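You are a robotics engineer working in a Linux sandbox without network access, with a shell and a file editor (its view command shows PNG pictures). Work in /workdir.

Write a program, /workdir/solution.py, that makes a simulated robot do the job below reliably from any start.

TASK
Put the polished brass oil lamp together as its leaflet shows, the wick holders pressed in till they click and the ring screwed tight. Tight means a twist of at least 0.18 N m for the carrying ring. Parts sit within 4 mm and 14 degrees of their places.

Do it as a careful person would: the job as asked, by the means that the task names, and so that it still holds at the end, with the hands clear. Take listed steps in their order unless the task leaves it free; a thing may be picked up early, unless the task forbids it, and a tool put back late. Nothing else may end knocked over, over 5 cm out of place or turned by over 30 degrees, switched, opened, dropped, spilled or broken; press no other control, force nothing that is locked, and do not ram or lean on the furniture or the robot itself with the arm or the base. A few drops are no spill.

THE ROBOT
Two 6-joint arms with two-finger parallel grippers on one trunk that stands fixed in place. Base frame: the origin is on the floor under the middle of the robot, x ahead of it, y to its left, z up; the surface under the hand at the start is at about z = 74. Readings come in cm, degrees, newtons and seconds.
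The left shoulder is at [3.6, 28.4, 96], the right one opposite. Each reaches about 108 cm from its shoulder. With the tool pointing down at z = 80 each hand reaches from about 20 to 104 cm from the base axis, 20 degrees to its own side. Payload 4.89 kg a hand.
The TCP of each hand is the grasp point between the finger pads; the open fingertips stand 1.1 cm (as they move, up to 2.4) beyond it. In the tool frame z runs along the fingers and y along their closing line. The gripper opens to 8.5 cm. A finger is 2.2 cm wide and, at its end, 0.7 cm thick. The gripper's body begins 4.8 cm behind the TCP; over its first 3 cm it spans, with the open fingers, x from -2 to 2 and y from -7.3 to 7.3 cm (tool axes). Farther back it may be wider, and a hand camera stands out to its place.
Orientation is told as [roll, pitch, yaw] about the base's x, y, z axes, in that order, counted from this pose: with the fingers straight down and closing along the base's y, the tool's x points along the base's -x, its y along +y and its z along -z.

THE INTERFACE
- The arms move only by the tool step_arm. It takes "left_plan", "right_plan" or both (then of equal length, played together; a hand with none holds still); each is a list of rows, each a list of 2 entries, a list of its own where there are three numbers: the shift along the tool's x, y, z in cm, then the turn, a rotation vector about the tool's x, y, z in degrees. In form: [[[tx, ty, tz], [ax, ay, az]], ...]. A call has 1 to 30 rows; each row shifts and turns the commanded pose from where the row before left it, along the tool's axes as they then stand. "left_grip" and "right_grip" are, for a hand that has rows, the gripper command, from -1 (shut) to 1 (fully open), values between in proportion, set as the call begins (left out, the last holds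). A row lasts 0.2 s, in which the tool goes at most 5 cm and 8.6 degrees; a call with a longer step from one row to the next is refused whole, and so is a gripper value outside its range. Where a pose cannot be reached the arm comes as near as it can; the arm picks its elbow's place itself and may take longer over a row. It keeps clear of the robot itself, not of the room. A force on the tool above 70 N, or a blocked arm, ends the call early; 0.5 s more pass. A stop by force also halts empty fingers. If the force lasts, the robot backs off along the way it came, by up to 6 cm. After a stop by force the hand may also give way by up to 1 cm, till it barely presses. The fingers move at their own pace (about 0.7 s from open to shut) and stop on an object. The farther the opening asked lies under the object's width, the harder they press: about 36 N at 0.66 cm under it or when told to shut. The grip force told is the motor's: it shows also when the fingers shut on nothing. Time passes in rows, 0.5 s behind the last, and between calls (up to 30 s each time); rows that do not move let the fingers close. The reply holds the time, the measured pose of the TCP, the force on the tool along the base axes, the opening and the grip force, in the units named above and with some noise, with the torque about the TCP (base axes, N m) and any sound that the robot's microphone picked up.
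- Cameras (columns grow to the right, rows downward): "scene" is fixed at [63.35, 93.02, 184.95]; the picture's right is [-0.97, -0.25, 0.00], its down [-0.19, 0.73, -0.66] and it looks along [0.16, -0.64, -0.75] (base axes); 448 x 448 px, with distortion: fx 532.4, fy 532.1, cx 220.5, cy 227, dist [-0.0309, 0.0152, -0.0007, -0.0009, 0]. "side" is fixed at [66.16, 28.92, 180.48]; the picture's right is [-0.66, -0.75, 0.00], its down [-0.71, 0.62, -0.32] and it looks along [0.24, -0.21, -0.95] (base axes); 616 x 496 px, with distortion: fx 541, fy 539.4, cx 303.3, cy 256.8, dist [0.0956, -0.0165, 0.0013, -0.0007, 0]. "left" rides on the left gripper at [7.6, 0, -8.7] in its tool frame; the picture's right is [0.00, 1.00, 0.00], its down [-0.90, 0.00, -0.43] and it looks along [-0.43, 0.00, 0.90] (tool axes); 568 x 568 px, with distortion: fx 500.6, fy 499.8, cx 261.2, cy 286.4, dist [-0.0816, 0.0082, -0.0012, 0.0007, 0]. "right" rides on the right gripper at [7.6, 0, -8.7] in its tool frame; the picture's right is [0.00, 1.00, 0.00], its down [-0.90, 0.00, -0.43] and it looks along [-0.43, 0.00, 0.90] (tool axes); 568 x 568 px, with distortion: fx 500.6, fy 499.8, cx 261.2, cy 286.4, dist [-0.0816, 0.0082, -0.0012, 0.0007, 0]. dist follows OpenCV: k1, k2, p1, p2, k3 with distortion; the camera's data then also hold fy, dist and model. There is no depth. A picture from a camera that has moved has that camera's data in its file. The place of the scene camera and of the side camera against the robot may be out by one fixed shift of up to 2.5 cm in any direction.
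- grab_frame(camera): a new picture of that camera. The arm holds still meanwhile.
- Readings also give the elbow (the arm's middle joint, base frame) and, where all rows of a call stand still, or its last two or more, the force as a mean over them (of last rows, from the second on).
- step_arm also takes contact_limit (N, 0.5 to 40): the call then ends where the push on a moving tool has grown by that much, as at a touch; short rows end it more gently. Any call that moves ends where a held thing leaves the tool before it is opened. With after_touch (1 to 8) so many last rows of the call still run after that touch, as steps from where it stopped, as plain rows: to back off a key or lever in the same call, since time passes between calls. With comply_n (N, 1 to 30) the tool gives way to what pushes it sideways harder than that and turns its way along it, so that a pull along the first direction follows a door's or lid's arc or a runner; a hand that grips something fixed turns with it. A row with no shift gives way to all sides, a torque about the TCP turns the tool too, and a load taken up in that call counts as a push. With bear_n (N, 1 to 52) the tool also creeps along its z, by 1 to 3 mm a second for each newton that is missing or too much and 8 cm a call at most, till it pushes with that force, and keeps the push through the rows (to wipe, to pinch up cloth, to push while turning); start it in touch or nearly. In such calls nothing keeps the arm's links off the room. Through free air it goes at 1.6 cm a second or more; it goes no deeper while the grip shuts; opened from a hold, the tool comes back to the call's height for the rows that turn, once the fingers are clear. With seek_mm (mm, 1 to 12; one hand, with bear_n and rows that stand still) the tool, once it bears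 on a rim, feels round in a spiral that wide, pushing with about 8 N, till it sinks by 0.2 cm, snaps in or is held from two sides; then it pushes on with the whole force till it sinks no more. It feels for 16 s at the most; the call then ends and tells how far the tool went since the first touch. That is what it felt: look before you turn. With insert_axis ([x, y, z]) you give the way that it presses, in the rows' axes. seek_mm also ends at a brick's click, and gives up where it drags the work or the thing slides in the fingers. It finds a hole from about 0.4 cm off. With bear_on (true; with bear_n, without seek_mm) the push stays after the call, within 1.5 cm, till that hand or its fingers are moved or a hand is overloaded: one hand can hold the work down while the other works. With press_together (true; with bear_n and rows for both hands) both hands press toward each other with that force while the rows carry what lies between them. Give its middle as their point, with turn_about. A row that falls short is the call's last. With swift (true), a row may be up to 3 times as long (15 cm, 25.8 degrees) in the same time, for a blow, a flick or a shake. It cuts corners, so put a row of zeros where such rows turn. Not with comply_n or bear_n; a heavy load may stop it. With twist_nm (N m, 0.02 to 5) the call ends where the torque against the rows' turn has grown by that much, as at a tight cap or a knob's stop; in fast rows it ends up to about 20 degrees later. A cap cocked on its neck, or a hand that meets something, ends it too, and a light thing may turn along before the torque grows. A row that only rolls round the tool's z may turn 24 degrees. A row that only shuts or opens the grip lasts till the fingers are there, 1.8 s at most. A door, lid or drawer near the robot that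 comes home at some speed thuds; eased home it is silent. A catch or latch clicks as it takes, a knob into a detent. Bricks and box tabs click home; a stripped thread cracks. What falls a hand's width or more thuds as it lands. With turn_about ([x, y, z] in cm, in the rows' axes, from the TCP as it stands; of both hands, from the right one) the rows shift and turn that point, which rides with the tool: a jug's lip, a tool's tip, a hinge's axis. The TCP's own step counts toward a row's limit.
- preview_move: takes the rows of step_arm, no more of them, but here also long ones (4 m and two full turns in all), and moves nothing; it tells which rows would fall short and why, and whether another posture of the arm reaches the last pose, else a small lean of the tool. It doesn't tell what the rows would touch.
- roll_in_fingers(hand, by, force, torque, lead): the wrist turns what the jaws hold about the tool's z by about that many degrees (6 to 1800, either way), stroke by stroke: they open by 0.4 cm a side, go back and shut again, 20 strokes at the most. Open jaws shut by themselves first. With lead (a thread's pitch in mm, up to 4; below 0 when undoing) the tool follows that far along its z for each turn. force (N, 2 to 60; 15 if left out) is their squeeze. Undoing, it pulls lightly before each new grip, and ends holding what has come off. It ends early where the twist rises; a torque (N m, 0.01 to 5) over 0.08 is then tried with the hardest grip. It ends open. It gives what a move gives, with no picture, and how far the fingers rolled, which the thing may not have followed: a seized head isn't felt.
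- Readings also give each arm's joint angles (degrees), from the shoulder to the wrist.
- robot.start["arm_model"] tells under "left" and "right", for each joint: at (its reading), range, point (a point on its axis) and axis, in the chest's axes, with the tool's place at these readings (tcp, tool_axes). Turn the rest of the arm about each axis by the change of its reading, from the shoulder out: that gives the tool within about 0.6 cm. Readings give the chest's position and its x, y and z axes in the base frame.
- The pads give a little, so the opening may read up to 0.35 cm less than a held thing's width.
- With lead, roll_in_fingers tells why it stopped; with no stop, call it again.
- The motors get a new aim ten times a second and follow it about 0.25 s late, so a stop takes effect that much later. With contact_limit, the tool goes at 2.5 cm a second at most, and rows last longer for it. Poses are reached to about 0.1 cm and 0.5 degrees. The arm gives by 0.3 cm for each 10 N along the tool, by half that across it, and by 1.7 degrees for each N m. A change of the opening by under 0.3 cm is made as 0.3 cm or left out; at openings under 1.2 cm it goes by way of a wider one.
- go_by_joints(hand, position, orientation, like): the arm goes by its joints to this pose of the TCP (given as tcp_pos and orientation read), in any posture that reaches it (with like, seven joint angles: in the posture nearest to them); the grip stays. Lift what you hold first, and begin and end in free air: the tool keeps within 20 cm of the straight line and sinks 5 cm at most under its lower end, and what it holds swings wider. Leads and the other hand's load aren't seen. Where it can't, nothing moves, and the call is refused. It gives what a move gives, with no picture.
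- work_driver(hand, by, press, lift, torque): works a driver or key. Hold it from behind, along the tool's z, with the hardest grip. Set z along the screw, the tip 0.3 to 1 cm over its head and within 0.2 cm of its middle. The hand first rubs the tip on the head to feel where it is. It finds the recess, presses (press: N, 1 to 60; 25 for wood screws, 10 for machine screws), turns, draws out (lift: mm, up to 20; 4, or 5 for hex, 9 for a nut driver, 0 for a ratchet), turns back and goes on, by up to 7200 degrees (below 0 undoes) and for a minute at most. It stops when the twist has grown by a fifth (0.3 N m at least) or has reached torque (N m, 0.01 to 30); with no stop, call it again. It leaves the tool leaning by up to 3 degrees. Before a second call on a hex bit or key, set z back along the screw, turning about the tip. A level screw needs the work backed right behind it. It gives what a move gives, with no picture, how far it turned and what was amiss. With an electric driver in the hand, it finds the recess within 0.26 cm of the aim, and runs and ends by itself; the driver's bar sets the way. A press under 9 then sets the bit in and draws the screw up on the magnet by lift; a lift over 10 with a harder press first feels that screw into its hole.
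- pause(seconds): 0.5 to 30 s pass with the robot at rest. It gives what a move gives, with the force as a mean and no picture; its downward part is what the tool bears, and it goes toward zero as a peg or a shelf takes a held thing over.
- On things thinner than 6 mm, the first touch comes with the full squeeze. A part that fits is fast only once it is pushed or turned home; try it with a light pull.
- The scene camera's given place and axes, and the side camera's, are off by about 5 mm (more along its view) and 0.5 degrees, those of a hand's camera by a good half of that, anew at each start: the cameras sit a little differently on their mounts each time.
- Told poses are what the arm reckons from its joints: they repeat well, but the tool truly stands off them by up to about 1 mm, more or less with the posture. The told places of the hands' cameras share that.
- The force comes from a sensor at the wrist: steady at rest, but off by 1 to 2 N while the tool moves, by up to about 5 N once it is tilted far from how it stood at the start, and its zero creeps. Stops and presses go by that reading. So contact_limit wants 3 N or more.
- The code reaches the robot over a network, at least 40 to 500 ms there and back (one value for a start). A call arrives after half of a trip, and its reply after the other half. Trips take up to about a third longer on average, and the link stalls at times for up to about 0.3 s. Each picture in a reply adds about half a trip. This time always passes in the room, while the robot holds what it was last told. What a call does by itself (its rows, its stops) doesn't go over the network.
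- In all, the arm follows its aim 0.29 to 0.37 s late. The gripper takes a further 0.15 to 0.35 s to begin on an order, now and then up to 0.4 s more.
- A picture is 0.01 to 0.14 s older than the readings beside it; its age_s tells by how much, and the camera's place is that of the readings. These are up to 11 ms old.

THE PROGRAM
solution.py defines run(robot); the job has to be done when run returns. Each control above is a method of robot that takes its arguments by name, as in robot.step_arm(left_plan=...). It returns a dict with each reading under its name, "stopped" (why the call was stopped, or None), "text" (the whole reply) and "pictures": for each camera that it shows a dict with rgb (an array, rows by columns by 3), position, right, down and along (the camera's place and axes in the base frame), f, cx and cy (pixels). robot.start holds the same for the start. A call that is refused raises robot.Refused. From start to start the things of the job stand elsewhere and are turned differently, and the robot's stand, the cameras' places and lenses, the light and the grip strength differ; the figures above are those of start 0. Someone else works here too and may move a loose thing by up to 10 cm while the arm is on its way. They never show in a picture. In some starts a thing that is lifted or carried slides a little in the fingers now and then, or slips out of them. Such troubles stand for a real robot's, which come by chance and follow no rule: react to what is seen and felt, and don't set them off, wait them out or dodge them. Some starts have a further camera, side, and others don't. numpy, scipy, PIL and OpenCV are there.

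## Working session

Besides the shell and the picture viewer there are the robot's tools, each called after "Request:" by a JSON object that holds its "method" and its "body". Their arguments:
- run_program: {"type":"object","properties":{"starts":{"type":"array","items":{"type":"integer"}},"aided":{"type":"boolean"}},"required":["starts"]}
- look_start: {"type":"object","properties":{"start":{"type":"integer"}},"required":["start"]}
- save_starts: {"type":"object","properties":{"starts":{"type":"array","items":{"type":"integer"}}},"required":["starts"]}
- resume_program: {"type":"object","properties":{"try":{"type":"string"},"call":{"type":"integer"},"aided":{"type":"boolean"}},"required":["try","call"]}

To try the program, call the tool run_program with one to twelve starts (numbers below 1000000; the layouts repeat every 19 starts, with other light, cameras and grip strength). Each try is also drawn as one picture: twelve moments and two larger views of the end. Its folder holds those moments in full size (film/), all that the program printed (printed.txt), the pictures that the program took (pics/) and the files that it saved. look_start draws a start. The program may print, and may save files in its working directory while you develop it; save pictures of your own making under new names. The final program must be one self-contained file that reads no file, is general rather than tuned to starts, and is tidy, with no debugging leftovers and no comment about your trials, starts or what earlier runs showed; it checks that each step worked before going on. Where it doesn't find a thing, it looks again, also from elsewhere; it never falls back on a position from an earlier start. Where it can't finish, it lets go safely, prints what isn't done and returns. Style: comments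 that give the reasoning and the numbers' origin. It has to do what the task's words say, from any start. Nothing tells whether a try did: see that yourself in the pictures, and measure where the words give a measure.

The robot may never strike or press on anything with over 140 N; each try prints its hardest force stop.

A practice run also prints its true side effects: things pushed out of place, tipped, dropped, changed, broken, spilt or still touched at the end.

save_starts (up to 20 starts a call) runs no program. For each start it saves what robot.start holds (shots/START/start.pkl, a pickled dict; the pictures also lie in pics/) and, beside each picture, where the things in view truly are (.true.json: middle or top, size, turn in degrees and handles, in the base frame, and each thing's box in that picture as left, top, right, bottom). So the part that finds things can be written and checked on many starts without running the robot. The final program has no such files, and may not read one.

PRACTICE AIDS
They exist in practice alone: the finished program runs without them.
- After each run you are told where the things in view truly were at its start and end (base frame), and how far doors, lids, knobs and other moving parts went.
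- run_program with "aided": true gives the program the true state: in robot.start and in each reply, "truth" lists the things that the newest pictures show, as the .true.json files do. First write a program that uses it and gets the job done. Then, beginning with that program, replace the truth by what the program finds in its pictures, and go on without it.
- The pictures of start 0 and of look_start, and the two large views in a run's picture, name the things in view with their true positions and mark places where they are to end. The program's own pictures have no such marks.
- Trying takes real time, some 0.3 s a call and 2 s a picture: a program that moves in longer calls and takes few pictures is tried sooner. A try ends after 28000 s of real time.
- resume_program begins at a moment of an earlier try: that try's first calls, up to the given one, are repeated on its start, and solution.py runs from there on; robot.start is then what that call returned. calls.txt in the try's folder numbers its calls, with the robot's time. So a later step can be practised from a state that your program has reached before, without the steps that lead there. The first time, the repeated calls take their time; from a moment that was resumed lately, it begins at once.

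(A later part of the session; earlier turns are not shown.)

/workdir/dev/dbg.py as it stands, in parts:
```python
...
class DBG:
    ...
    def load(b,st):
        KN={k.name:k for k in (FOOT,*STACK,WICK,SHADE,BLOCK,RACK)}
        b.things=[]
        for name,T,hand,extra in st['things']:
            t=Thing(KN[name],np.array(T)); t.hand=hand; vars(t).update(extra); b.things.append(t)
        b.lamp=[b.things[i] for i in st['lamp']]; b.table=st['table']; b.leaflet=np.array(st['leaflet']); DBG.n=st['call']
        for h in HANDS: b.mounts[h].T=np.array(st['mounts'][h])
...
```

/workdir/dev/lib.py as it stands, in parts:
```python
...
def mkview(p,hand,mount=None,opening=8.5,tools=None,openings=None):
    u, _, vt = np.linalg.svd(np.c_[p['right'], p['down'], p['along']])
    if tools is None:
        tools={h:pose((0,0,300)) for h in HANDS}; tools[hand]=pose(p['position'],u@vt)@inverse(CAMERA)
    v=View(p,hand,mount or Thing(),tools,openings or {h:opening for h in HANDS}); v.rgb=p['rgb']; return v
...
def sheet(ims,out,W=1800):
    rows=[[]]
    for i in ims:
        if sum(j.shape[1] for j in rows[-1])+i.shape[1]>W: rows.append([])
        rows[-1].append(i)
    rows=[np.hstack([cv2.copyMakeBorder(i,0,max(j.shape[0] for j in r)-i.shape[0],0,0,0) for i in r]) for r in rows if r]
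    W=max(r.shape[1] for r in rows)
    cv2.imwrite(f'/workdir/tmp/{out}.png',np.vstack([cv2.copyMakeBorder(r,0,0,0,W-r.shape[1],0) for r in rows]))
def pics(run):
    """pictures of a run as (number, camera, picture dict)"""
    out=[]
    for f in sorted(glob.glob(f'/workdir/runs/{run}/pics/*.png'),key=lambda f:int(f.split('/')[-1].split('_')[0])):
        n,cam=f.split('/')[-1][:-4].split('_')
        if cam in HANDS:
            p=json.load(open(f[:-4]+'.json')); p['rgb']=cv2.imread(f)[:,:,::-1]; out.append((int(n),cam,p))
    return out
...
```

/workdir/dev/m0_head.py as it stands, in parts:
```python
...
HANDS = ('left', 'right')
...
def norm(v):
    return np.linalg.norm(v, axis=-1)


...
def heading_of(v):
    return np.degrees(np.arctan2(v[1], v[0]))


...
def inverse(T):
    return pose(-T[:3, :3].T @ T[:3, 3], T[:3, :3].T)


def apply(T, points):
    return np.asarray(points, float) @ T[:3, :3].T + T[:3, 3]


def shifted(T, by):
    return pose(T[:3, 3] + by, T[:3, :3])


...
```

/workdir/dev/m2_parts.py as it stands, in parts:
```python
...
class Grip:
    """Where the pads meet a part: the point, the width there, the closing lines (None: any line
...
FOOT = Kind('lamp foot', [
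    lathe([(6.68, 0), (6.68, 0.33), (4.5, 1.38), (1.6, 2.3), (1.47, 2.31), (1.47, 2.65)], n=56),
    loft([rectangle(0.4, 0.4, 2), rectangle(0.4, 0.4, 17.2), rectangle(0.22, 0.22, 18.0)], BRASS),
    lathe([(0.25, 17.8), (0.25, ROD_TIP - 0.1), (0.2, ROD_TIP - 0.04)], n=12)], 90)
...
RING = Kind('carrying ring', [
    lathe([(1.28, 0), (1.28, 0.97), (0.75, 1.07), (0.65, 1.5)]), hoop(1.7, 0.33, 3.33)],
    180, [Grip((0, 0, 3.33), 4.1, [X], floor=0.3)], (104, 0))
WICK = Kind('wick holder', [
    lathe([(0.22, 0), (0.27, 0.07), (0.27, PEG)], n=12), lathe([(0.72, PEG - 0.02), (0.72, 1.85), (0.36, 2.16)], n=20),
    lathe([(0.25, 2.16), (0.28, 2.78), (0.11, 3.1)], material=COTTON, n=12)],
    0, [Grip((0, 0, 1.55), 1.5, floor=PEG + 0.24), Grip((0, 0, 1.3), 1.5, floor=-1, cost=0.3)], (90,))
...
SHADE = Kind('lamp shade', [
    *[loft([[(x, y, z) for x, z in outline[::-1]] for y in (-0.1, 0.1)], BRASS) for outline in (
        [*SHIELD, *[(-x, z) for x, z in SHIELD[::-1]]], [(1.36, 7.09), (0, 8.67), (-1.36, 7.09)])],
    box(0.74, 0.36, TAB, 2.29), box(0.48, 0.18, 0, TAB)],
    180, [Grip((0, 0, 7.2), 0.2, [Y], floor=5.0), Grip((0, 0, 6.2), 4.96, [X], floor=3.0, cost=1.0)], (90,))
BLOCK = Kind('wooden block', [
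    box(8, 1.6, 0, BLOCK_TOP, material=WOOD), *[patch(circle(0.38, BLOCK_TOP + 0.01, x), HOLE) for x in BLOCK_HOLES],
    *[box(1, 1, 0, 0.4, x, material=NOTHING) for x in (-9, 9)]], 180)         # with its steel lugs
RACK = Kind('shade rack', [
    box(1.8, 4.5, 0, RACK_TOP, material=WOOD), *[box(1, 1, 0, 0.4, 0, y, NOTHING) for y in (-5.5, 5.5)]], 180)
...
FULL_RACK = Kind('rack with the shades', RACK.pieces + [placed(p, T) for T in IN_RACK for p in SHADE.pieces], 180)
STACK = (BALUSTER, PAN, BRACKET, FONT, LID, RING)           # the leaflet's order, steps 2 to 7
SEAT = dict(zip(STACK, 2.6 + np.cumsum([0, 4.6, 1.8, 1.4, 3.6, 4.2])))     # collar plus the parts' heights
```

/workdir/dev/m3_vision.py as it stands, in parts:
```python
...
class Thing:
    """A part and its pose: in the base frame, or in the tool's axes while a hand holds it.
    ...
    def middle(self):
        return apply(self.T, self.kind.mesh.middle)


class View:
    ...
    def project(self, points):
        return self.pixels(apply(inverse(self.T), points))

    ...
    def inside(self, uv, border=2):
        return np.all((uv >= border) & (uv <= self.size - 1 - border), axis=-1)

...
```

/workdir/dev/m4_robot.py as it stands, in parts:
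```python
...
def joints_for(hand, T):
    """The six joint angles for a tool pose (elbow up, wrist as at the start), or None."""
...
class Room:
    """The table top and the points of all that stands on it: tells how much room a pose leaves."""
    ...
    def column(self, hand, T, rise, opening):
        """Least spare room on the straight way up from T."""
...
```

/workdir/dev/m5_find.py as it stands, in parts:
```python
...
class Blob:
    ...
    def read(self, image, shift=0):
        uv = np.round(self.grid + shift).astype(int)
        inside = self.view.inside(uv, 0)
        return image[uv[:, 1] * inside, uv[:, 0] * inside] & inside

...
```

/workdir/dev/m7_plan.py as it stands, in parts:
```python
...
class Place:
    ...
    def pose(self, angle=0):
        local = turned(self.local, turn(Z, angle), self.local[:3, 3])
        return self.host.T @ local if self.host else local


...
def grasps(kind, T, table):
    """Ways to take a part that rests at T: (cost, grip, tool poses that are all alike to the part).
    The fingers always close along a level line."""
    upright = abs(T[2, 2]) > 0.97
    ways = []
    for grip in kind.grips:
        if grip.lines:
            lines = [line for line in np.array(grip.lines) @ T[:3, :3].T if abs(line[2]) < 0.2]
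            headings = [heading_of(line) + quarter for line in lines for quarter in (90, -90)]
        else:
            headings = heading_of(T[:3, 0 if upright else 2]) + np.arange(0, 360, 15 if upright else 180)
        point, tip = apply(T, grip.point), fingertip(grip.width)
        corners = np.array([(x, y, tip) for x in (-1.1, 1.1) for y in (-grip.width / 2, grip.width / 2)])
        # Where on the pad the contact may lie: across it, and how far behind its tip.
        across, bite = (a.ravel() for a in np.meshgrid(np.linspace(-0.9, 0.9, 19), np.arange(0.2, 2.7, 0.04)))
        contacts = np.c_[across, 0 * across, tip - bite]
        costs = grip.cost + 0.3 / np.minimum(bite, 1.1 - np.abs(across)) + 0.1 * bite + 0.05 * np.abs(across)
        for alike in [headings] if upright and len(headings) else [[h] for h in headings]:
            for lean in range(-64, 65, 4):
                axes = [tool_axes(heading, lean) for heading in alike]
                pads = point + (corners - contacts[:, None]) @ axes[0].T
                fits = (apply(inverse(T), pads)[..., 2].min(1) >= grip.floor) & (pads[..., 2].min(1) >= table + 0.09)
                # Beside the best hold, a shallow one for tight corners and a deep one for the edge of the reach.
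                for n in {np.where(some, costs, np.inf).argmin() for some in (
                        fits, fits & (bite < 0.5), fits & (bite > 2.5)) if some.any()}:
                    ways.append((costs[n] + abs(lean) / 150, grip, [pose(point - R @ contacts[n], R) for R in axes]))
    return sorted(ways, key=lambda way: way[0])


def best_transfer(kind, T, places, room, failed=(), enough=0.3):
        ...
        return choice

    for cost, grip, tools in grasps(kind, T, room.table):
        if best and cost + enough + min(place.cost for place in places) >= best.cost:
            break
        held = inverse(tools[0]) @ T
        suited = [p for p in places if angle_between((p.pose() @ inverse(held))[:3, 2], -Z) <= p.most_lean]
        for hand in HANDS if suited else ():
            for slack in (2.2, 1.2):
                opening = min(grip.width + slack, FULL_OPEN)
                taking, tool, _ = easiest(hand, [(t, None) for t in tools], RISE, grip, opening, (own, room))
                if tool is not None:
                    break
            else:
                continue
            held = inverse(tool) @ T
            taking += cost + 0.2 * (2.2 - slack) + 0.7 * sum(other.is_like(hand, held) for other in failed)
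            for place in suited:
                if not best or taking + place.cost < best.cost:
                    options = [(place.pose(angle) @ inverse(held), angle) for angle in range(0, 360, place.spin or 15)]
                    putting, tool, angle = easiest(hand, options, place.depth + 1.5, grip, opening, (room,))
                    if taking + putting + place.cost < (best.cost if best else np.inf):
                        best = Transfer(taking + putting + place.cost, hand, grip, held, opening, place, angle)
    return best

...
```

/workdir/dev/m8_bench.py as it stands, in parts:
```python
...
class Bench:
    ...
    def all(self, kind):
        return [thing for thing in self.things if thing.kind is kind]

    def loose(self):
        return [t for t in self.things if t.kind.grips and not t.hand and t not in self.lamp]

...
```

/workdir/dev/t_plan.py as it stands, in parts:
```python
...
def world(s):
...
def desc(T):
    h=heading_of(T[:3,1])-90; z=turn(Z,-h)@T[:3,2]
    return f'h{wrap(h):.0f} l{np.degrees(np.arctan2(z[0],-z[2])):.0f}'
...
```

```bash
            arms.rise(hand, RISE)
            if not thing.place:
                self.lose(thing)
            raise Trouble('the fingers missed it' if reached else 'the fingers met something')
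        held = inverse(arms.tool(hand)) @ thing.T
        thing.T, thing.hand, thing.place = shifted(held, -apply(held, grip.point)[1] * Y), hand, None
        arms.rise(hand, RISE, 1.2)
        view, before = self.look(hand), thing.T
        fit([view], self.things, [self.in_hand_play(thing, grip)], (6, 3, 2))
        self.find_in_hand(thing, grip, [view])
        change = inverse(before) @ thing.T
        print('  held', arms.opening(hand), apply(change, grip.point) - grip.point, rotvec(change[:3, :3]), support([view], thing, self.things))

    # -------------------------------------------------------------- putting

    def seat(self, thing, plan, height=0.0):
        """The tool's pose with the held part so high over its place."""
        return shifted(plan.place.pose(plan.angle), height * Z) @ inverse(thing.T)

    def host_plays(self, place):
        if place.host in self.lamp:
            # The foot is loose; bracket and font can also turn a little on the square rod.
            return [Play(self.lamp, self.lamp[0].T, (0.15, 0.15, 0.04), (0.1, 0.1, 1.5))] + [
                sliding([part], 0.03, 2) for part in self.lamp[1:] if part is place.host]
        return [Play([place.host], pose(place.pose()[:3, 3]), (0.15, 0.15, 0.04), (0, 0, 0.2))] if place.host else []

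    def line_up(self, thing, plan, height):
        """Brings the held part over its place, at this height over its seat, by both hands' cameras."""
        arms, hand, place = self.arms, plan.hand, plan.place
        for _ in range(4):
            before = self.seat(thing, plan, height)
            if norm((arms.tool(hand) - before)[:3, 3]) > 1.5:
                self.move(hand, shifted(before, 1.0 * Z), down=height + 1)
            arms.go(hand, [before], step=0.5)
            side = place.host and self.watch(place.pose()[:3, 3] + place.depth * Z, hand, height)
            views = [self.look(hand)] + ([side] if side else [])
            if not self.holds(plan):
                raise Trouble('it slipped out of the fingers')
            plays = [self.in_hand_play(thing, plan.grip)] + [wobble(view, 0.15) for view in views[1:]]
            fit(views, self.things, plays + self.host_plays(place), (8, 4, 2, 2))
            slid = self.find_in_hand(thing, plan.grip, views)
            goal = self.seat(thing, plan, height)
            print('  lined', (goal - before)[:3, 3], rotvec(goal[:3, :3] @ before[:3, :3].T), [p.used.round(1) for p in plays],
                  [np.round(support([v], t, self.things), 2) for v in views for t in (thing, place.host) if t])
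            if self.room().spare(hand, self.seat(thing, plan), plan.grip.width) < -0.3:
                raise Trouble('it slid too far in the fingers')
            if not slid and norm((goal - before)[:3, 3]) < 0.3:
                return
        raise Trouble('it would not line up')

    def lower(self, thing, plan, nudge):
        """Lowers the lined-up part until it meets something. Tells how far over its seat it then is."""
        arms, hand, depth = self.arms, plan.hand, plan.place.depth
        seat = shifted(self.seat(thing, plan), nudge)
        arms.settle(hand, shifted(seat, (depth + 0.6) * Z))
        self.unloaded = arms.force(hand)
        print('  settled', (arms.tool(hand) - seat)[:3, 3], self.unloaded)
        # Slowly onto the rod's tip and over its taper (2 cm), faster along it, slowly onto the seat.
        for left, step in ([(depth - 2.6, 0.15), (0.7, 0.5)] if depth > 3.5 else []) + [(-0.4, 0.1)]:
            if arms.follow(hand, [shifted(seat, left * Z)], step=step, contact_limit=5):
                break
        print('  lowered', (arms.tool(hand) - seat)[:3, 3], arms.force(hand))
        if not self.holds(plan):
            raise Trouble('it slipped out of the fingers')
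        return (arms.tool(hand) - seat)[2, 3]

    def put(self, thing, plan):
        """Takes the held part to its place, works it in and lets go."""
        arms, hand, place, kind = self.arms, plan.hand, plan.place, thing.kind
        height, angle = place.depth + 0.6, plan.angle
        # The ring's thread begins 0.55 over its seat; on the rod's tip it would stop at 0.8.
        near_enough = 1.0 if not place.host else 0.7 if kind is RING else 0.45
        # After two tries by sight, feel around: square holes by turning, the others by 0.15 cm steps.
        for n in range(8):
            if n < 2:
                self.line_up(thing, plan, height)
            square = kind in (BRACKET, FONT)
            plan.angle = angle + square * (0, 0, 5, -5, 10, -10, 15, -15)[n]
            if self.lower(thing, plan, turn(Z, 60 * n) @ X * 0.15 * (n > 1 and not square)) < near_enough:
                break
            arms.go(hand, [self.seat(thing, plan, height)], step=0.7)
        else:
            raise Trouble('it would not go in')
        if place.host and kind is WICK:
            self.press(thing, plan)
        if place.host and kind is RING:
            self.screw(thing, plan)
        self.let_go(thing, plan, max(place.depth + 1.5, 3))
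        if kind is not RING or not place.host:
            thing.T = place.pose(plan.angle)
        thing.place = place if place.host else None
        if place.host:
            self.is_seated(thing, hand)

    def let_go(self, thing, plan, rise):
        arms, hand = self.arms, plan.hand
        thing.T, thing.hand = arms.tool(hand) @ thing.T, None
        arms.grip(hand, plan.opening)
        arms.rise(hand, rise, 2)

    def is_seated(self, thing, hand):
        """Whether the pictures show the part where it is thought to be."""
        before = thing.T
        views = [self.look(hand)]
        lamp = Play(self.lamp + [thing], self.lamp[0].T, (0.15, 0.15, 0.04), (0.1, 0.1, 1.0))
        fit(views, self.things, [lamp], (6, 3))
        before = thing.T
        fit(views, self.things, [Play([thing], thing.T, (0.04, 0.04, 0.2), (1, 1, 2 * bool(thing.kind.spin)))], (6, 3, 2))
        share, count = support(views, thing, self.things)
        off, thing.T = thing.T - before, before
        print('  seated', lamp.used.round(1), off[:3, 3], round(share, 2), count)
        return share > 0.5 and norm(off[:3, 3]) < 0.35

    def ease(self, hand):
        """Takes the load off the tool, so that it won't jump when the fingers open."""
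        for _ in range(4):
            load = self.arms.force(hand) - self.unloaded
            if norm(load) > 3:
                self.arms.relieve(hand, 0.9 * load)

    def press(self, thing, plan):
        """Pushes a wick holder straight down until it clicks. The push grows by 4 N a step and is
        kept free of side loads, which would shift the loose foot; the pads slip at about 30 N."""
        arms, hand = self.arms, plan.hand
        arms.heard = ''
        for _ in range(14):
            load = arms.force(hand) - self.unloaded
            print('  press', (arms.tool(hand) - self.seat(thing, plan))[:3, 3], load, arms.heard)
            if arms.heard or load[2] > 30:
                break
            arms.relieve(hand, vec(0.7 * load[0], 0.7 * load[1], -4))
        self.ease(hand)
        print('  eased', (arms.tool(hand) - self.seat(thing, plan))[:3, 3], arms.force(hand) - self.unloaded)
        if not arms.heard:
            arms.rise(hand, PEG + 0.8, 0.3)
            raise Trouble('it did not click')

    def screw(self, thing, plan):
        """Screws the ring down in half turns, after each of which the fingers find it as before."""
        arms, hand = self.arms, plan.hand
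        self.move(OTHER[hand], PARK[OTHER[hand]])
        level = self.seat(thing, plan)[2, 3]
        zero = 0
        for stroke in range(20):
            height = arms.tool(hand)[2, 3] - level
            way = arms.joints(hand)[5] + 100
            count = int(np.ceil(way / (18 if height > 0.25 else 9)))
            stopped = count > 0 and arms.rows(hand, [[[0, 0, 0], [0, 0, way / count]]] * count, twist_nm=0.1, bear_n=3)
            load = arms.force(hand) - self.unloaded
            print('  turn', stroke, stopped and stopped[:60], round(arms.tool(hand)[2, 3] - level, 2), load, arms.reply[hand + '_moment'], arms.joints(hand)[5])
            if stopped:
                break
            arms.grip(hand, plan.grip.width + 1.2)
            # A side load shows that the tool's axis lies off the rod's, by half of what the arm gave.
            drift = (0.01 * load * (1, 1, 0) * (norm(load[:2]) > 2.5)) @ arms.tool(hand)[:3, :3]
            arms.rows(hand, [[drift.tolist(), [0, 0, 0]]] + [[[0, 0, 0], [0, 0, -22.5]]] * 8)
            zero = arms.reply[hand + '_moment'][2]
            arms.grip(hand, 0)
        for _ in range(25):
            twist = arms.twist(hand)
            print('  twist', round(twist, 3), zero, arms.joints(hand)[5], round(arms.tool(hand)[2, 3] - level, 2), arms.heard)
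            if twist > TIGHT:
                break
            arms.rows(hand, [[[0, 0, 0], [0, 0, 1.5]]] * 2)


def run(robot):
    job = Job(robot)
    steps = [*STACK, WICK, WICK, WICK, WICK, SHADE, SHADE]
    try:
        job.survey()
        while steps:
            job.mount(steps[0])
            steps.pop(0)
    except (Trouble, Lost) as trouble:
        print(f'Stopped: {trouble}. Not on the lamp: {", ".join(kind.name for kind in steps)}.')
    for hand in HANDS:
        job.move(hand, PARK[hand])
E
python3 - <<'E'
s=open('/workdir/dev/m6_arms.py').read()
s=s.replace('''class Arms:''','''class Lost(Exception):
    """The job can't be finished."""


class Arms:''')
open('/workdir/dev/m6_arms.py','w').write(s)
E
cat > t_plan.py <<'E'
exec(open('/workdir/dev/lib.py').read())
KN={k.name:k for k in (FOOT,*STACK,WICK,SHADE,BLOCK,RACK)}
class FakeRobot: start={}
def world(s):
    things=[]
    for t in truth0(s):
        k=KN.get(t['name'])
        if not k or k is SHADE: continue
        yaw=t['yaw']+(90 if k is WICK else 0)
        things.append(Thing(k,pose((*t['centre'][:2],74),turn(Z,yaw))@k.rests[0]))
    sh=[t['centre'] for t in truth0(s) if t['name']=='lamp shade']
    if not [t for t in things if t.kind is FOOT]: things.append(Thing(FOOT,pose((sh[0][0]-4,np.mean([c[1] for c in sh])+37,74))))
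    foot=[t for t in things if t.kind is FOOT][0]; p=foot.T[:3,3]
    things+=[Thing(BLOCK,pose(p+(-13,-24,0),turn(Z,90))),Thing(FULL_RACK,pose(p+(4,-37,0)))]
    j=Job(FakeRobot()); j.adopt(things); j.search=lambda k:None
    try: j.leaflet=np.load(f'/workdir/tmp/leaf{s}.npy')
    except: pass
    return j
def desc(T):
    h=heading_of(T[:3,1])-90; z=turn(Z,-h)@T[:3,2]
    return f'h{wrap(h):.0f} l{np.degrees(np.arctan2(z[0],-z[2])):.0f}'
if __name__=='__main__':
  for s in map(int,sys.argv[1:]):
    j=world(s); out=[]; t0=_time.time()
    for k in [*STACK,WICK,WICK,WICK,WICK,SHADE,SHADE]:
        if not [t for t in j.loose() if t.kind is k]:
            out.append('(unseen)'); t=Thing(k,j.places_for(k)[0].pose()); j.things.append(t); j.lamp.append(t); continue
        goals=j.places_for(k); o=k.name[-4:]+':'
        for _ in range(4):
            try: t,tr=j.choose(k,goals,[])
            except Lost: o+=' FAIL'; t=[t for t in j.loose() if t.kind is k][0]; t.T=goals[0].pose(); break
            a=t.T@inverse(tr.held); t.T=tr.place.pose(tr.angle); b=t.T@inverse(tr.held)
            bite=fingertip(tr.grip.width)-apply(tr.held,tr.grip.point)[2]
            o+=f' {tr.hand[0].upper()}[{desc(a)}>{desc(b)} b{bite:.1f} c{tr.cost-tr.place.cost:.1f}]'
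            if tr.place in goals: break
        j.lamp.append(t); out.append(o)
    print(s,j.lamp[0].T[:2,3],f'{_time.time()-t0:.0f}s',' | '.join(out[5:]),'worst stack',[o for o in out[:5] if 'FAIL' in o or o.count('[')>1],flush=True)
E
(python3 t_plan.py 0 1 2 3 8 9 10 11 12 > /tmp/p1.txt 2>&1 &  python3 t_plan.py 4 5 6 7 13 14 15 16 17 18 > /tmp/p2.txt 2>&1; wait); cat /tmp/p1.txt /tmp/p2.txt | tr -d "'"
```

```text
0 [86.  5.] 38s ring: R[h23 l-0>h30 l-0 b0.6 c0.6] L[h30 l-48>h-30 l56 b0.4 c1.4] L[h-30 l0>h-15 l0 b2.5 c1.2] | lder: L[h57 l-12>h-45 l78 b0.2 c2.1] | lder: R[h119 l-12>h45 l78 b0.2 c2.3] | lder: L[h-101 l-8>h15 l82 b0.4 c1.9] | lder: FAIL | hade: R[h0 l24>h0 l24 b1.1 c0.7] | hade: R[h0 l28>h0 l28 b1.1 c0.8] worst stack []
1 [81.  5.] 15s ring: L[h-18 l40>h30 l-64 b0.4 c1.5] L[h30 l0>h-15 l0 b1.1 c0.5] | lder: R[h87 l-12>h45 l78 b0.2 c2.2] | lder: L[h-65 l-8>h-45 l82 b0.4 c1.6] | lder: R[h153 l-8>h-15 l82 b0.4 c2.1] | lder: R[h43 l24>h0 l24 b0.4 c1.2] R[h0 l-12>h30 l78 b0.2 c1.7] | hade: R[h0 l20>h0 l20 b1.1 c0.7] | hade: R[h0 l28>h0 l28 b1.1 c0.9] worst stack []
2 [81. 15.] 47s ring: L[h-158 l-52>h0 l52 b0.4 c1.9] L[h0 l0>h-15 l0 b1.1 c1.0] | lder: L[h90 l-8>h-45 l82 b0.4 c3.0] | lder: R[h70 l4>h30 l4 b0.5 c1.0] R[h30 l-12>h45 l78 b0.2 c1.9] | lder: L[h-174 l8>h60 l-82 b0.4 c4.4] | lder: FAIL | hade: R[h0 l28>h0 l28 b1.1 c0.8] | hade: L[h0 l32>h0 l32 b1.1 c0.9] worst stack []
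3 [81. 10.] 20s ring: L[h-22 l0>h0 l-0 b0.6 c0.6] L[h0 l-48>h0 l56 b0.4 c1.2] L[h0 l0>h-15 l0 b1.1 c0.4] | lder: R[h-15 l-12>h45 l78 b0.2 c2.0] | lder: L[h98 l-8>h-45 l82 b0.4 c2.2] | lder: R[h91 l-8>h60 l82 b0.4 c2.2] | lder: R[h88 l-8>h0 l82 b0.4 c2.3] | hade: R[h0 l24>h0 l24 b1.1 c0.7] | hade: R[h0 l28>h0 l28 b1.1 c0.8] worst stack []
8 [81. 10.] 64s ring: R[h-131 l-52>h-30 l52 b0.4 c2.0] L[h-30 l0>h-15 l0 b1.1 c0.4] | lder: R[h158 l-12>h45 l78 b0.2 c2.3] | lder: R[h-29 l-0>h30 l0 b0.5 c0.8] L[h-150 l-8>h-45 l82 b0.4 c2.0] | lder: R[h-143 l0>h0 l0 b0.6 c1.6] R[h0 l-8>h60 l82 b0.4 c1.6] | lder: FAIL | hade: R[h0 l24>h0 l24 b1.1 c0.7] | hade: R[h0 l28>h0 l28 b1.1 c0.8] worst stack []
9 [81.  5.] 15s ring: L[h70 l-52>h0 l52 b0.4 c1.5] L[h0 l0>h-15 l0 b1.1 c0.4] | lder: R[h-128 l-12>h45 l78 b0.2 c2.3] | lder: L[h-109 l-8>h-45 l82 b0.4 c1.8] | lder: L[h-12 l-8>h15 l82 b0.4 c1.9] | lder: R[h37 l-0>h0 l0 b0.5 c0.8] R[h0 l-12>h30 l78 b0.2 c1.7] | hade: R[h0 l20>h0 l20 b1.1 c0.7] | hade: R[h0 l28>h0 l28 b1.1 c0.8] worst stack []
10 [86. 15.] 36s ring: FAIL | lder: L[h35 l-8>h-45 l82 b0.4 c2.0] | lder: R[h-77 l-12>h45 l78 b0.2 c2.2] | lder: R[h-156 l-8>h0 l82 b0.4 c2.1] | lder: FAIL | hade: R[h0 l24>h0 l24 b1.1 c0.8] | hade: R[h0 l52>h0 l52 b1.1 c1.3] worst stack []
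11 [86.  5.] 104s ring: L[h-142 l-48>h-30 l56 b0.4 c1.7] L[h-30 l0>h-15 l0 b2.5 c1.2] | lder: R[h68 l-12>h45 l78 b0.2 c2.1] | lder: L[h-105 l4>h-30 l4 b0.5 c1.0] L[h-30 l-8>h-45 l82 b0.4 c1.5] | lder: FAIL | lder: FAIL | hade: R[h0 l24>h0 l24 b1.1 c0.7] | hade: R[h0 l28>h0 l28 b1.1 c0.8] worst stack []
12 [81.  5.] 15s ring: R[h-89 l-48>h30 l56 b0.4 c1.7] L[h30 l0>h-15 l0 b1.1 c0.5] | lder: L[h-43 l-8>h-45 l82 b0.4 c1.6] | lder: R[h50 l-12>h45 l78 b0.2 c2.1] | lder: R[h109 l-12>h30 l78 b0.2 c2.2] | lder: L[h77 l-36>h0 l-36 b0.4 c2.1] L[h0 l-8>h15 l82 b0.4 c1.6] | hade: R[h0 l20>h0 l20 b1.1 c0.7] | hade: R[h0 l28>h0 l28 b1.1 c0.8] worst stack []
4 [81. 15.] 11s ring: L[h-71 l44>h0 l-60 b0.4 c1.4] L[h0 l0>h-15 l0 b1.1 c0.4] | lder: R[h-14 l-12>h45 l78 b0.2 c2.0] | lder: L[h-158 l-12>h-45 l78 b0.2 c2.6] | lder: R[h-61 l-8>h0 l82 b0.4 c1.8] | lder: R[h-120 l-12>h30 l78 b0.2 c2.4] | hade: R[h0 l28>h0 l28 b1.1 c0.9] | hade: L[h0 l32>h0 l32 b1.1 c0.9] worst stack []
5 [81. 10.] 32s ring: L[h62 l12>h0 l12 b0.5 c1.1] L[h0 l-48>h0 l56 b0.4 c1.2] L[h0 l0>h-15 l0 b1.1 c0.4] | lder: R[h136 l-12>h45 l78 b0.2 c2.3] | lder: R[h24 l4>h60 l4 b0.4 c1.1] L[h-120 l-12>h-45 l78 b0.2 c2.4] | lder: R[h128 l-8>h60 l82 b0.4 c1.9] | lder: R[h-13 l-8>h0 l82 b0.4 c2.0] | hade: R[h0 l24>h0 l24 b1.1 c0.7] | hade: R[h0 l28>h0 l28 b1.1 c0.8] worst stack []
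6 [81.  5.] 18s ring: R[h49 l44>h0 l44 b0.4 c1.6] L[h0 l-48>h0 l56 b0.4 c1.2] L[h0 l0>h-15 l0 b1.1 c0.4] | lder: L[h-17 l-8>h-45 l82 b0.4 c1.5] | lder: R[h31 l-12>h45 l78 b0.2 c1.9] | lder: L[h-52 l-8>h15 l82 b0.4 c1.6] | lder: R[h-91 l-8>h-15 l82 b0.4 c1.9] | hade: R[h0 l20>h0 l20 b1.1 c0.7] | hade: R[h0 l28>h0 l28 b1.1 c0.8] worst stack []
7 [81. 10.] 19s ring: R[h-84 l-48>h30 l56 b0.4 c1.5] L[h30 l0>h-15 l0 b1.1 c0.5] | lder: L[h127 l-12>h-45 l78 b0.2 c2.4] | lder: R[h135 l-12>h45 l78 b0.2 c2.3] | lder: L[h-90 l48>h0 l48 b0.4 c2.3] L[h0 l-8>h15 l82 b0.4 c1.5] | lder: R[h158 l-40>h-60 l-40 b0.4 c2.5] R[h-60 l-8>h60 l82 b0.4 c1.8] | hade: R[h0 l24>h0 l24 b1.1 c0.7] | hade: R[h0 l28>h0 l28 b1.1 c0.8] worst stack []
13 [81. 15.] 14s ring: L[h26 l40>h30 l-64 b0.4 c1.5] L[h30 l0>h-15 l0 b1.1 c0.5] | lder: R[h-60 l-12>h45 l78 b0.2 c2.1] | lder: L[h133 l-12>h-45 l78 b0.2 c2.7] | lder: R[h21 l12>h165 l-78 b0.2 c3.4] | lder: R[h5 l-0>h-120 l0 b0.6 c1.3] R[h60 l-8>h0 l82 b0.4 c1.6] | hade: R[h0 l28>h0 l28 b1.1 c0.9] | hade: L[h0 l32>h0 l32 b1.1 c0.9] worst stack []
14 [86.  5.] 25s ring: L[h-38 l0>h-60 l-0 b0.6 c0.7] L[h-60 l-48>h-30 l56 b0.4 c1.4] L[h-30 l0>h-15 l0 b2.5 c1.2] | lder: L[h-77 l-12>h-45 l78 b0.2 c2.1] | lder: R[h-4 l12>h-120 l-78 b0.2 c3.4] | lder: R[h40 l4>h150 l4 b0.6 c1.4] L[h-30 l-8>h15 l82 b0.4 c1.5] | lder: R[h34 l44>h60 l44 b0.4 c1.9] L[h-120 l-8>h15 l82 b0.4 c1.8] | hade: R[h0 l24>h0 l24 b1.1 c0.7] | hade: R[h0 l28>h0 l28 b1.1 c0.8] worst stack []
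15 [81. 20.] 22s ring: R[h-62 l-48>h60 l56 b0.4 c1.8] L[h60 l0>h0 l0 b1.1 c0.6] | lder: R[h-25 l12>h-120 l-78 b0.2 c5.0] | lder: L[h-33 l12>h30 l12 b0.5 c1.5] L[h-150 l-12>h-45 l78 b0.2 c2.9] | lder: R[h-80 l-4>h0 l-4 b0.4 c1.5] R[h0 l-8>h60 l82 b0.4 c1.7] | lder: R[h18 l16>h0 l16 b0.5 c0.9] R[h0 l-8>h0 l82 b0.4 c1.7] | hade: L[h0 l24>h0 l24 b1.1 c0.8] | hade: R[h0 l24>h0 l24 b1.1 c0.8] worst stack []
16 [81. 10.] 12s ring: L[h23 l-48>h0 l56 b0.4 c1.4] L[h0 l0>h-15 l0 b1.1 c0.4] | lder: R[h86 l-12>h45 l78 b0.2 c2.1] | lder: L[h172 l-8>h-45 l82 b0.4 c2.9] | lder: R[h28 l-8>h60 l82 b0.4 c1.6] | lder: L[h175 l-12>h-15 l78 b0.2 c3.0] | hade: R[h0 l24>h0 l24 b1.1 c0.7] | hade: R[h0 l28>h0 l28 b1.1 c0.8] worst stack []
17 [81.  5.] 43s ring: FAIL | lder: L[h-78 l-12>h-45 l78 b0.2 c2.1] | lder: R[h-127 l-12>h45 l78 b0.2 c2.3] | lder: R[h132 l-12>h30 l78 b0.2 c2.1] | lder: FAIL | hade: R[h0 l24>h0 l24 b1.1 c0.8] | hade: R[h0 l24>h0 l24 b1.1 c0.8] worst stack []
18 [86.  5.] 16s ring: R[h13 l48>h-180 l-56 b0.4 c1.8] L[h0 l0>h-15 l0 b2.5 c1.2] | lder: R[h104 l-12>h45 l78 b0.2 c2.2] | lder: L[h-64 l-8>h-45 l82 b0.4 c1.6] | lder: R[h156 l-8>h-15 l82 b0.4 c2.2] | lder: R[h38 l16>h0 l16 b0.5 c1.0] L[h0 l-8>h15 l82 b0.4 c1.6] | hade: R[h0 l24>h0 l24 b1.1 c0.7] | hade: R[h0 l28>h0 l28 b1.1 c0.8] worst stack []
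```

```bash
cd /workdir/dev; cat > /tmp/a.py <<'E'
__name__='x'
exec(open('/workdir/dev/t_plan.py').read())
for s in range(19):
    j=world(s)
    for t in j.loose():
        if t.kind in (WICK,RING):
            room=j.room([t]); own=Room(74,apply(t.T,t.kind.mesh.skin)); ok=[];reach=[]
            for cost,grip,tools in grasps(t.kind,t.T,74):
                for h in HANDS:
                    T=tools[0]
                    if joints_for(h,T) is not None and joints_for(h,shifted(T,5*Z)) is not None:
                        reach.append(h[0]+desc(T))
                        if min(r.column(h,T,5,grip.width+1.2) for r in (own,room))>=0: ok.append(h[0]+desc(T))
            ok=list(dict.fromkeys(ok)); reach=list(dict.fromkeys(reach))
            near=min((norm(apply(o.T,o.kind.mesh.skin)-t.middle).min(),o.kind.name) for o in j.things if o is not t)
            if len(ok)<8: print(s,t.kind.name,t.middle.round(),round(heading_of(t.T[:3,2])),'near',round(near[0],1),near[1],'reach',len(reach),reach[:1],reach[-1:],'ok',ok)
E
python3 /tmp/a.py
```

```text
2 wick holder [96. 10. 75.] 146 near 7.7 oil font reach 30 ['lh146 l-8'] ['lh-34 l64'] ok ['lh146 l-8', 'lh-34 l8']
8 wick holder [93.  8. 75.] 2 near 5.3 lamp foot reach 53 ['lh2 l8'] ['rh-178 l-64'] ok ['lh2 l8', 'lh-178 l-8', 'lh2 l4', 'lh-178 l-4']
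10 carrying ring [68. -2. 75.] 82 near 3.6 wooden block reach 126 ['lh-98 l0'] ['rh82 l60'] ok []
11 wick holder [73. -8. 75.] 158 near 1.5 wooden block reach 79 ['rh158 l0'] ['rh-22 l64'] ok []
13 wick holder [ 89. -13.  75.] -175 near 4.1 shade rack reach 39 ['rh5 l0'] ['rh5 l64'] ok ['rh5 l0', 'rh5 l-4', 'rh5 l-8', 'rh5 l4', 'rh5 l8']
14 wick holder [ 96. -28.  75.] -140 near 4.2 shade rack reach 34 ['rh-140 l0'] ['rh40 l64'] ok ['rh-140 l0', 'rh40 l0', 'rh-140 l-4', 'rh40 l4', 'rh-140 l-8', 'rh40 l8', 'rh-140 l-12']
15 wick holder [ 79. -16.  75.] -80 near 4.5 shade rack reach 98 ['rh-80 l0'] ['rh100 l64'] ok ['rh-80 l-4', 'rh100 l4']
17 wick holder [ 84. -41.  75.] 0 near 2.1 shade rack reach 24 ['rh0 l0'] ['rh0 l64'] ok []
17 carrying ring [ 73. -22.  75.] -123 near 3.0 wooden block reach 94 ['rh57 l0'] ['rh-123 l60'] ok []
```

```bash
cd /workdir/dev; python3 - <<'E'
s=open('m7_plan.py').read()
old=s[s.index("                # Beside the best hold"):s.index("                    ways.append(")]
new='''                # Beside the best hold, some at the pads' rims for tight corners and a deep one for far places.
                for n in {np.where(some, costs, np.inf).argmin() for some in (
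                        fits, *[fits & kind for kind in (bite < 0.5, bite > 2.5, across < -0.75, across > 0.75)])
                        if some.any()}:
'''.replace("fits & kind for kind in","fits & part for part in")
s=s.replace(old,new).replace("for slack in (2.2, 1.2):","for slack in (2.2, 1.2, 0.7):").replace("0.2 * (2.2 - slack)","0.6 / slack")
open('m7_plan.py','w').write(s)
s=open('m2_parts.py').read()
s=s.replace("180, [Grip((0, 0, 3.33), 4.1, [X], floor=0.3)], (104, 0))","180, [Grip((0, 0, 3.33), 4.0, [X], floor=0.3), Grip((0, 0, 0.55), 2.55, [X], floor=-1.5, cost=1.5)], (104, 0))")
open('m2_parts.py','w').write(s)
E
cat > /tmp/a.py <<'E'
__name__='x'
exec(open('/workdir/dev/t_plan.py').read())
for s in (0,2,8,10,11,13,14,15,17):
    j=world(s)
    for k in STACK[:5]:
        for t in j.all(k): t.T=j.lamp[0].T@pose((0,0,SEAT[k]))
    j.things.append(Thing(RING,j.lamp[0].T@pose((0,0,SEAT[RING])))); j.lamp.append(j.things[-1])
    for t in j.loose():
        if t.kind in (WICK,RING):
            room=j.room([t]); own=Room(74,apply(t.T,t.kind.mesh.skin)); ok=[];reach=[]
            for cost,grip,tools in grasps(t.kind,t.T,74):
                for h in HANDS:
                    T=tools[0]
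                    if joints_for(h,T) is not None and joints_for(h,shifted(T,5*Z)) is not None:
                        reach.append(h[0]+desc(T))
                        if min(r.column(h,T,5,grip.width+.7) for r in (own,room))>=0: ok.append(h[0]+desc(T))
            ok=list(dict.fromkeys(ok)); reach=list(dict.fromkeys(reach))
            near=min((norm(apply(o.T,o.kind.mesh.skin)-t.middle).min(),o.kind.name) for o in j.things if o is not t)
            if len(ok)<12: print(s,j.lamp[0].T[:2,3],t.kind.name,t.middle.round(),round(heading_of(t.T[:3,2])),'near',round(near[0],1),near[1],'reach',len(reach),reach[:1],reach[-1:],'ok',ok)
E
python3 /tmp/a.py
```

```text
0 [86.  5.] wick holder [88. -6. 75.] 154 near 4.5 lamp foot reach 53 ['rh154 l0'] ['rh-26 l64'] ok ['rh154 l4', 'rh-26 l-4']
2 [81. 15.] wick holder [96. 10. 75.] 146 near 9.0 lamp foot reach 30 ['lh146 l-8'] ['lh-34 l64'] ok []
8 [81. 10.] wick holder [93.  8. 75.] 2 near 5.3 lamp foot reach 53 ['lh2 l8'] ['rh-178 l-64'] ok []
10 [86. 15.] wick holder [99.  9. 75.] 17 near 7.5 lamp foot reach 30 ['lh17 l24'] ['lh-163 l-64'] ok []
11 [86.  5.] wick holder [73. -8. 75.] 158 near 1.5 wooden block reach 79 ['rh158 l0'] ['rh-22 l64'] ok []
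11 [86.  5.] wick holder [100.   0.  75.] -60 near 8.2 lamp foot reach 16 ['lh-60 l36'] ['lh120 l-64'] ok []
13 [81. 15.] wick holder [ 89. -13.  75.] -175 near 4.1 shade rack reach 39 ['rh5 l0'] ['rh5 l64'] ok ['rh5 l0', 'rh5 l-4', 'rh5 l-8', 'rh5 l4', 'rh5 l8', 'rh5 l12']
14 [86.  5.] wick holder [ 96. -28.  75.] -140 near 4.2 shade rack reach 34 ['rh-140 l0'] ['rh40 l64'] ok ['rh-140 l0', 'rh40 l0', 'rh-140 l-4', 'rh40 l4', 'rh-140 l-8', 'rh40 l8', 'rh-140 l-12', 'rh40 l12']
14 [86.  5.] wick holder [109. -35.  75.] -146 near 13.8 wick holder reach 16 ['rh-146 l-36'] ['rh34 l64'] ok ['rh-146 l-36', 'rh34 l36', 'rh-146 l-40', 'rh34 l40', 'rh-146 l-44', 'rh34 l44', 'rh-146 l-48', 'rh34 l48', 'rh-146 l-52', 'rh34 l52', 'rh-146 l-56']
15 [81. 20.] wick holder [85.  7. 75.] 147 near 6.5 lamp foot reach 72 ['lh147 l0'] ['rh-33 l64'] ok ['rh-33 l4', 'rh-33 l8', 'lh-33 l12', 'rh-33 l12', 'lh-33 l8', 'lh-33 l16', 'rh-33 l16']
15 [81. 20.] wick holder [ 79. -16.  75.] -80 near 4.5 shade rack reach 98 ['rh-80 l0'] ['rh100 l64'] ok ['rh-80 l-4', 'rh100 l4', 'rh100 l0', 'rh-80 l0']
17 [81.  5.] wick holder [ 84. -41.  75.] 0 near 2.1 shade rack reach 24 ['rh0 l0'] ['rh0 l64'] ok ['rh0 l36', 'rh0 l40', 'rh0 l44', 'rh0 l48', 'rh0 l52', 'rh0 l32']
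```

```bash
cd /workdir/dev; cat > /tmp/a.py <<'E'
exec(open('/workdir/dev/lib.py').read())
KN={k.name:k for k in (FOOT,*STACK,WICK,SHADE,BLOCK,RACK,FULL_RACK)}
th,mt=pickle.load(open('/workdir/tmp/det11.pkl','rb'))
things=[Thing(KN[n],T) for n,T,*_ in th]
w=min((t for t in things if t.kind is WICK),key=lambda t:norm(t.middle-(73,-8,75)))
print(w.middle,[t.T[:3,3] for t in things if t.kind is BLOCK])
ims=[]
for n,c,p in pics('007_start11')[2:]:
    v=mkview(p,c,Thing(None,mt[c])); uv=v.project(w.middle)
    if v.inside(uv,50) and apply(inverse(v.T),w.middle)[2]>0:
        x,y=uv.astype(int); im=v.rgb[y-50:y+50,x-50:x+50,::-1]
        ims.append(cv2.resize(np.ascontiguousarray(im[::-1,::-1]),None,fx=3,fy=3,interpolation=cv2.INTER_CUBIC))
sheet(ims[:8],'a',1200)
E
python3 /tmp/a.py
```

```text
[72.7  -7.61 74.76] [array([ 73.02, -19.09,  74.04])]
```

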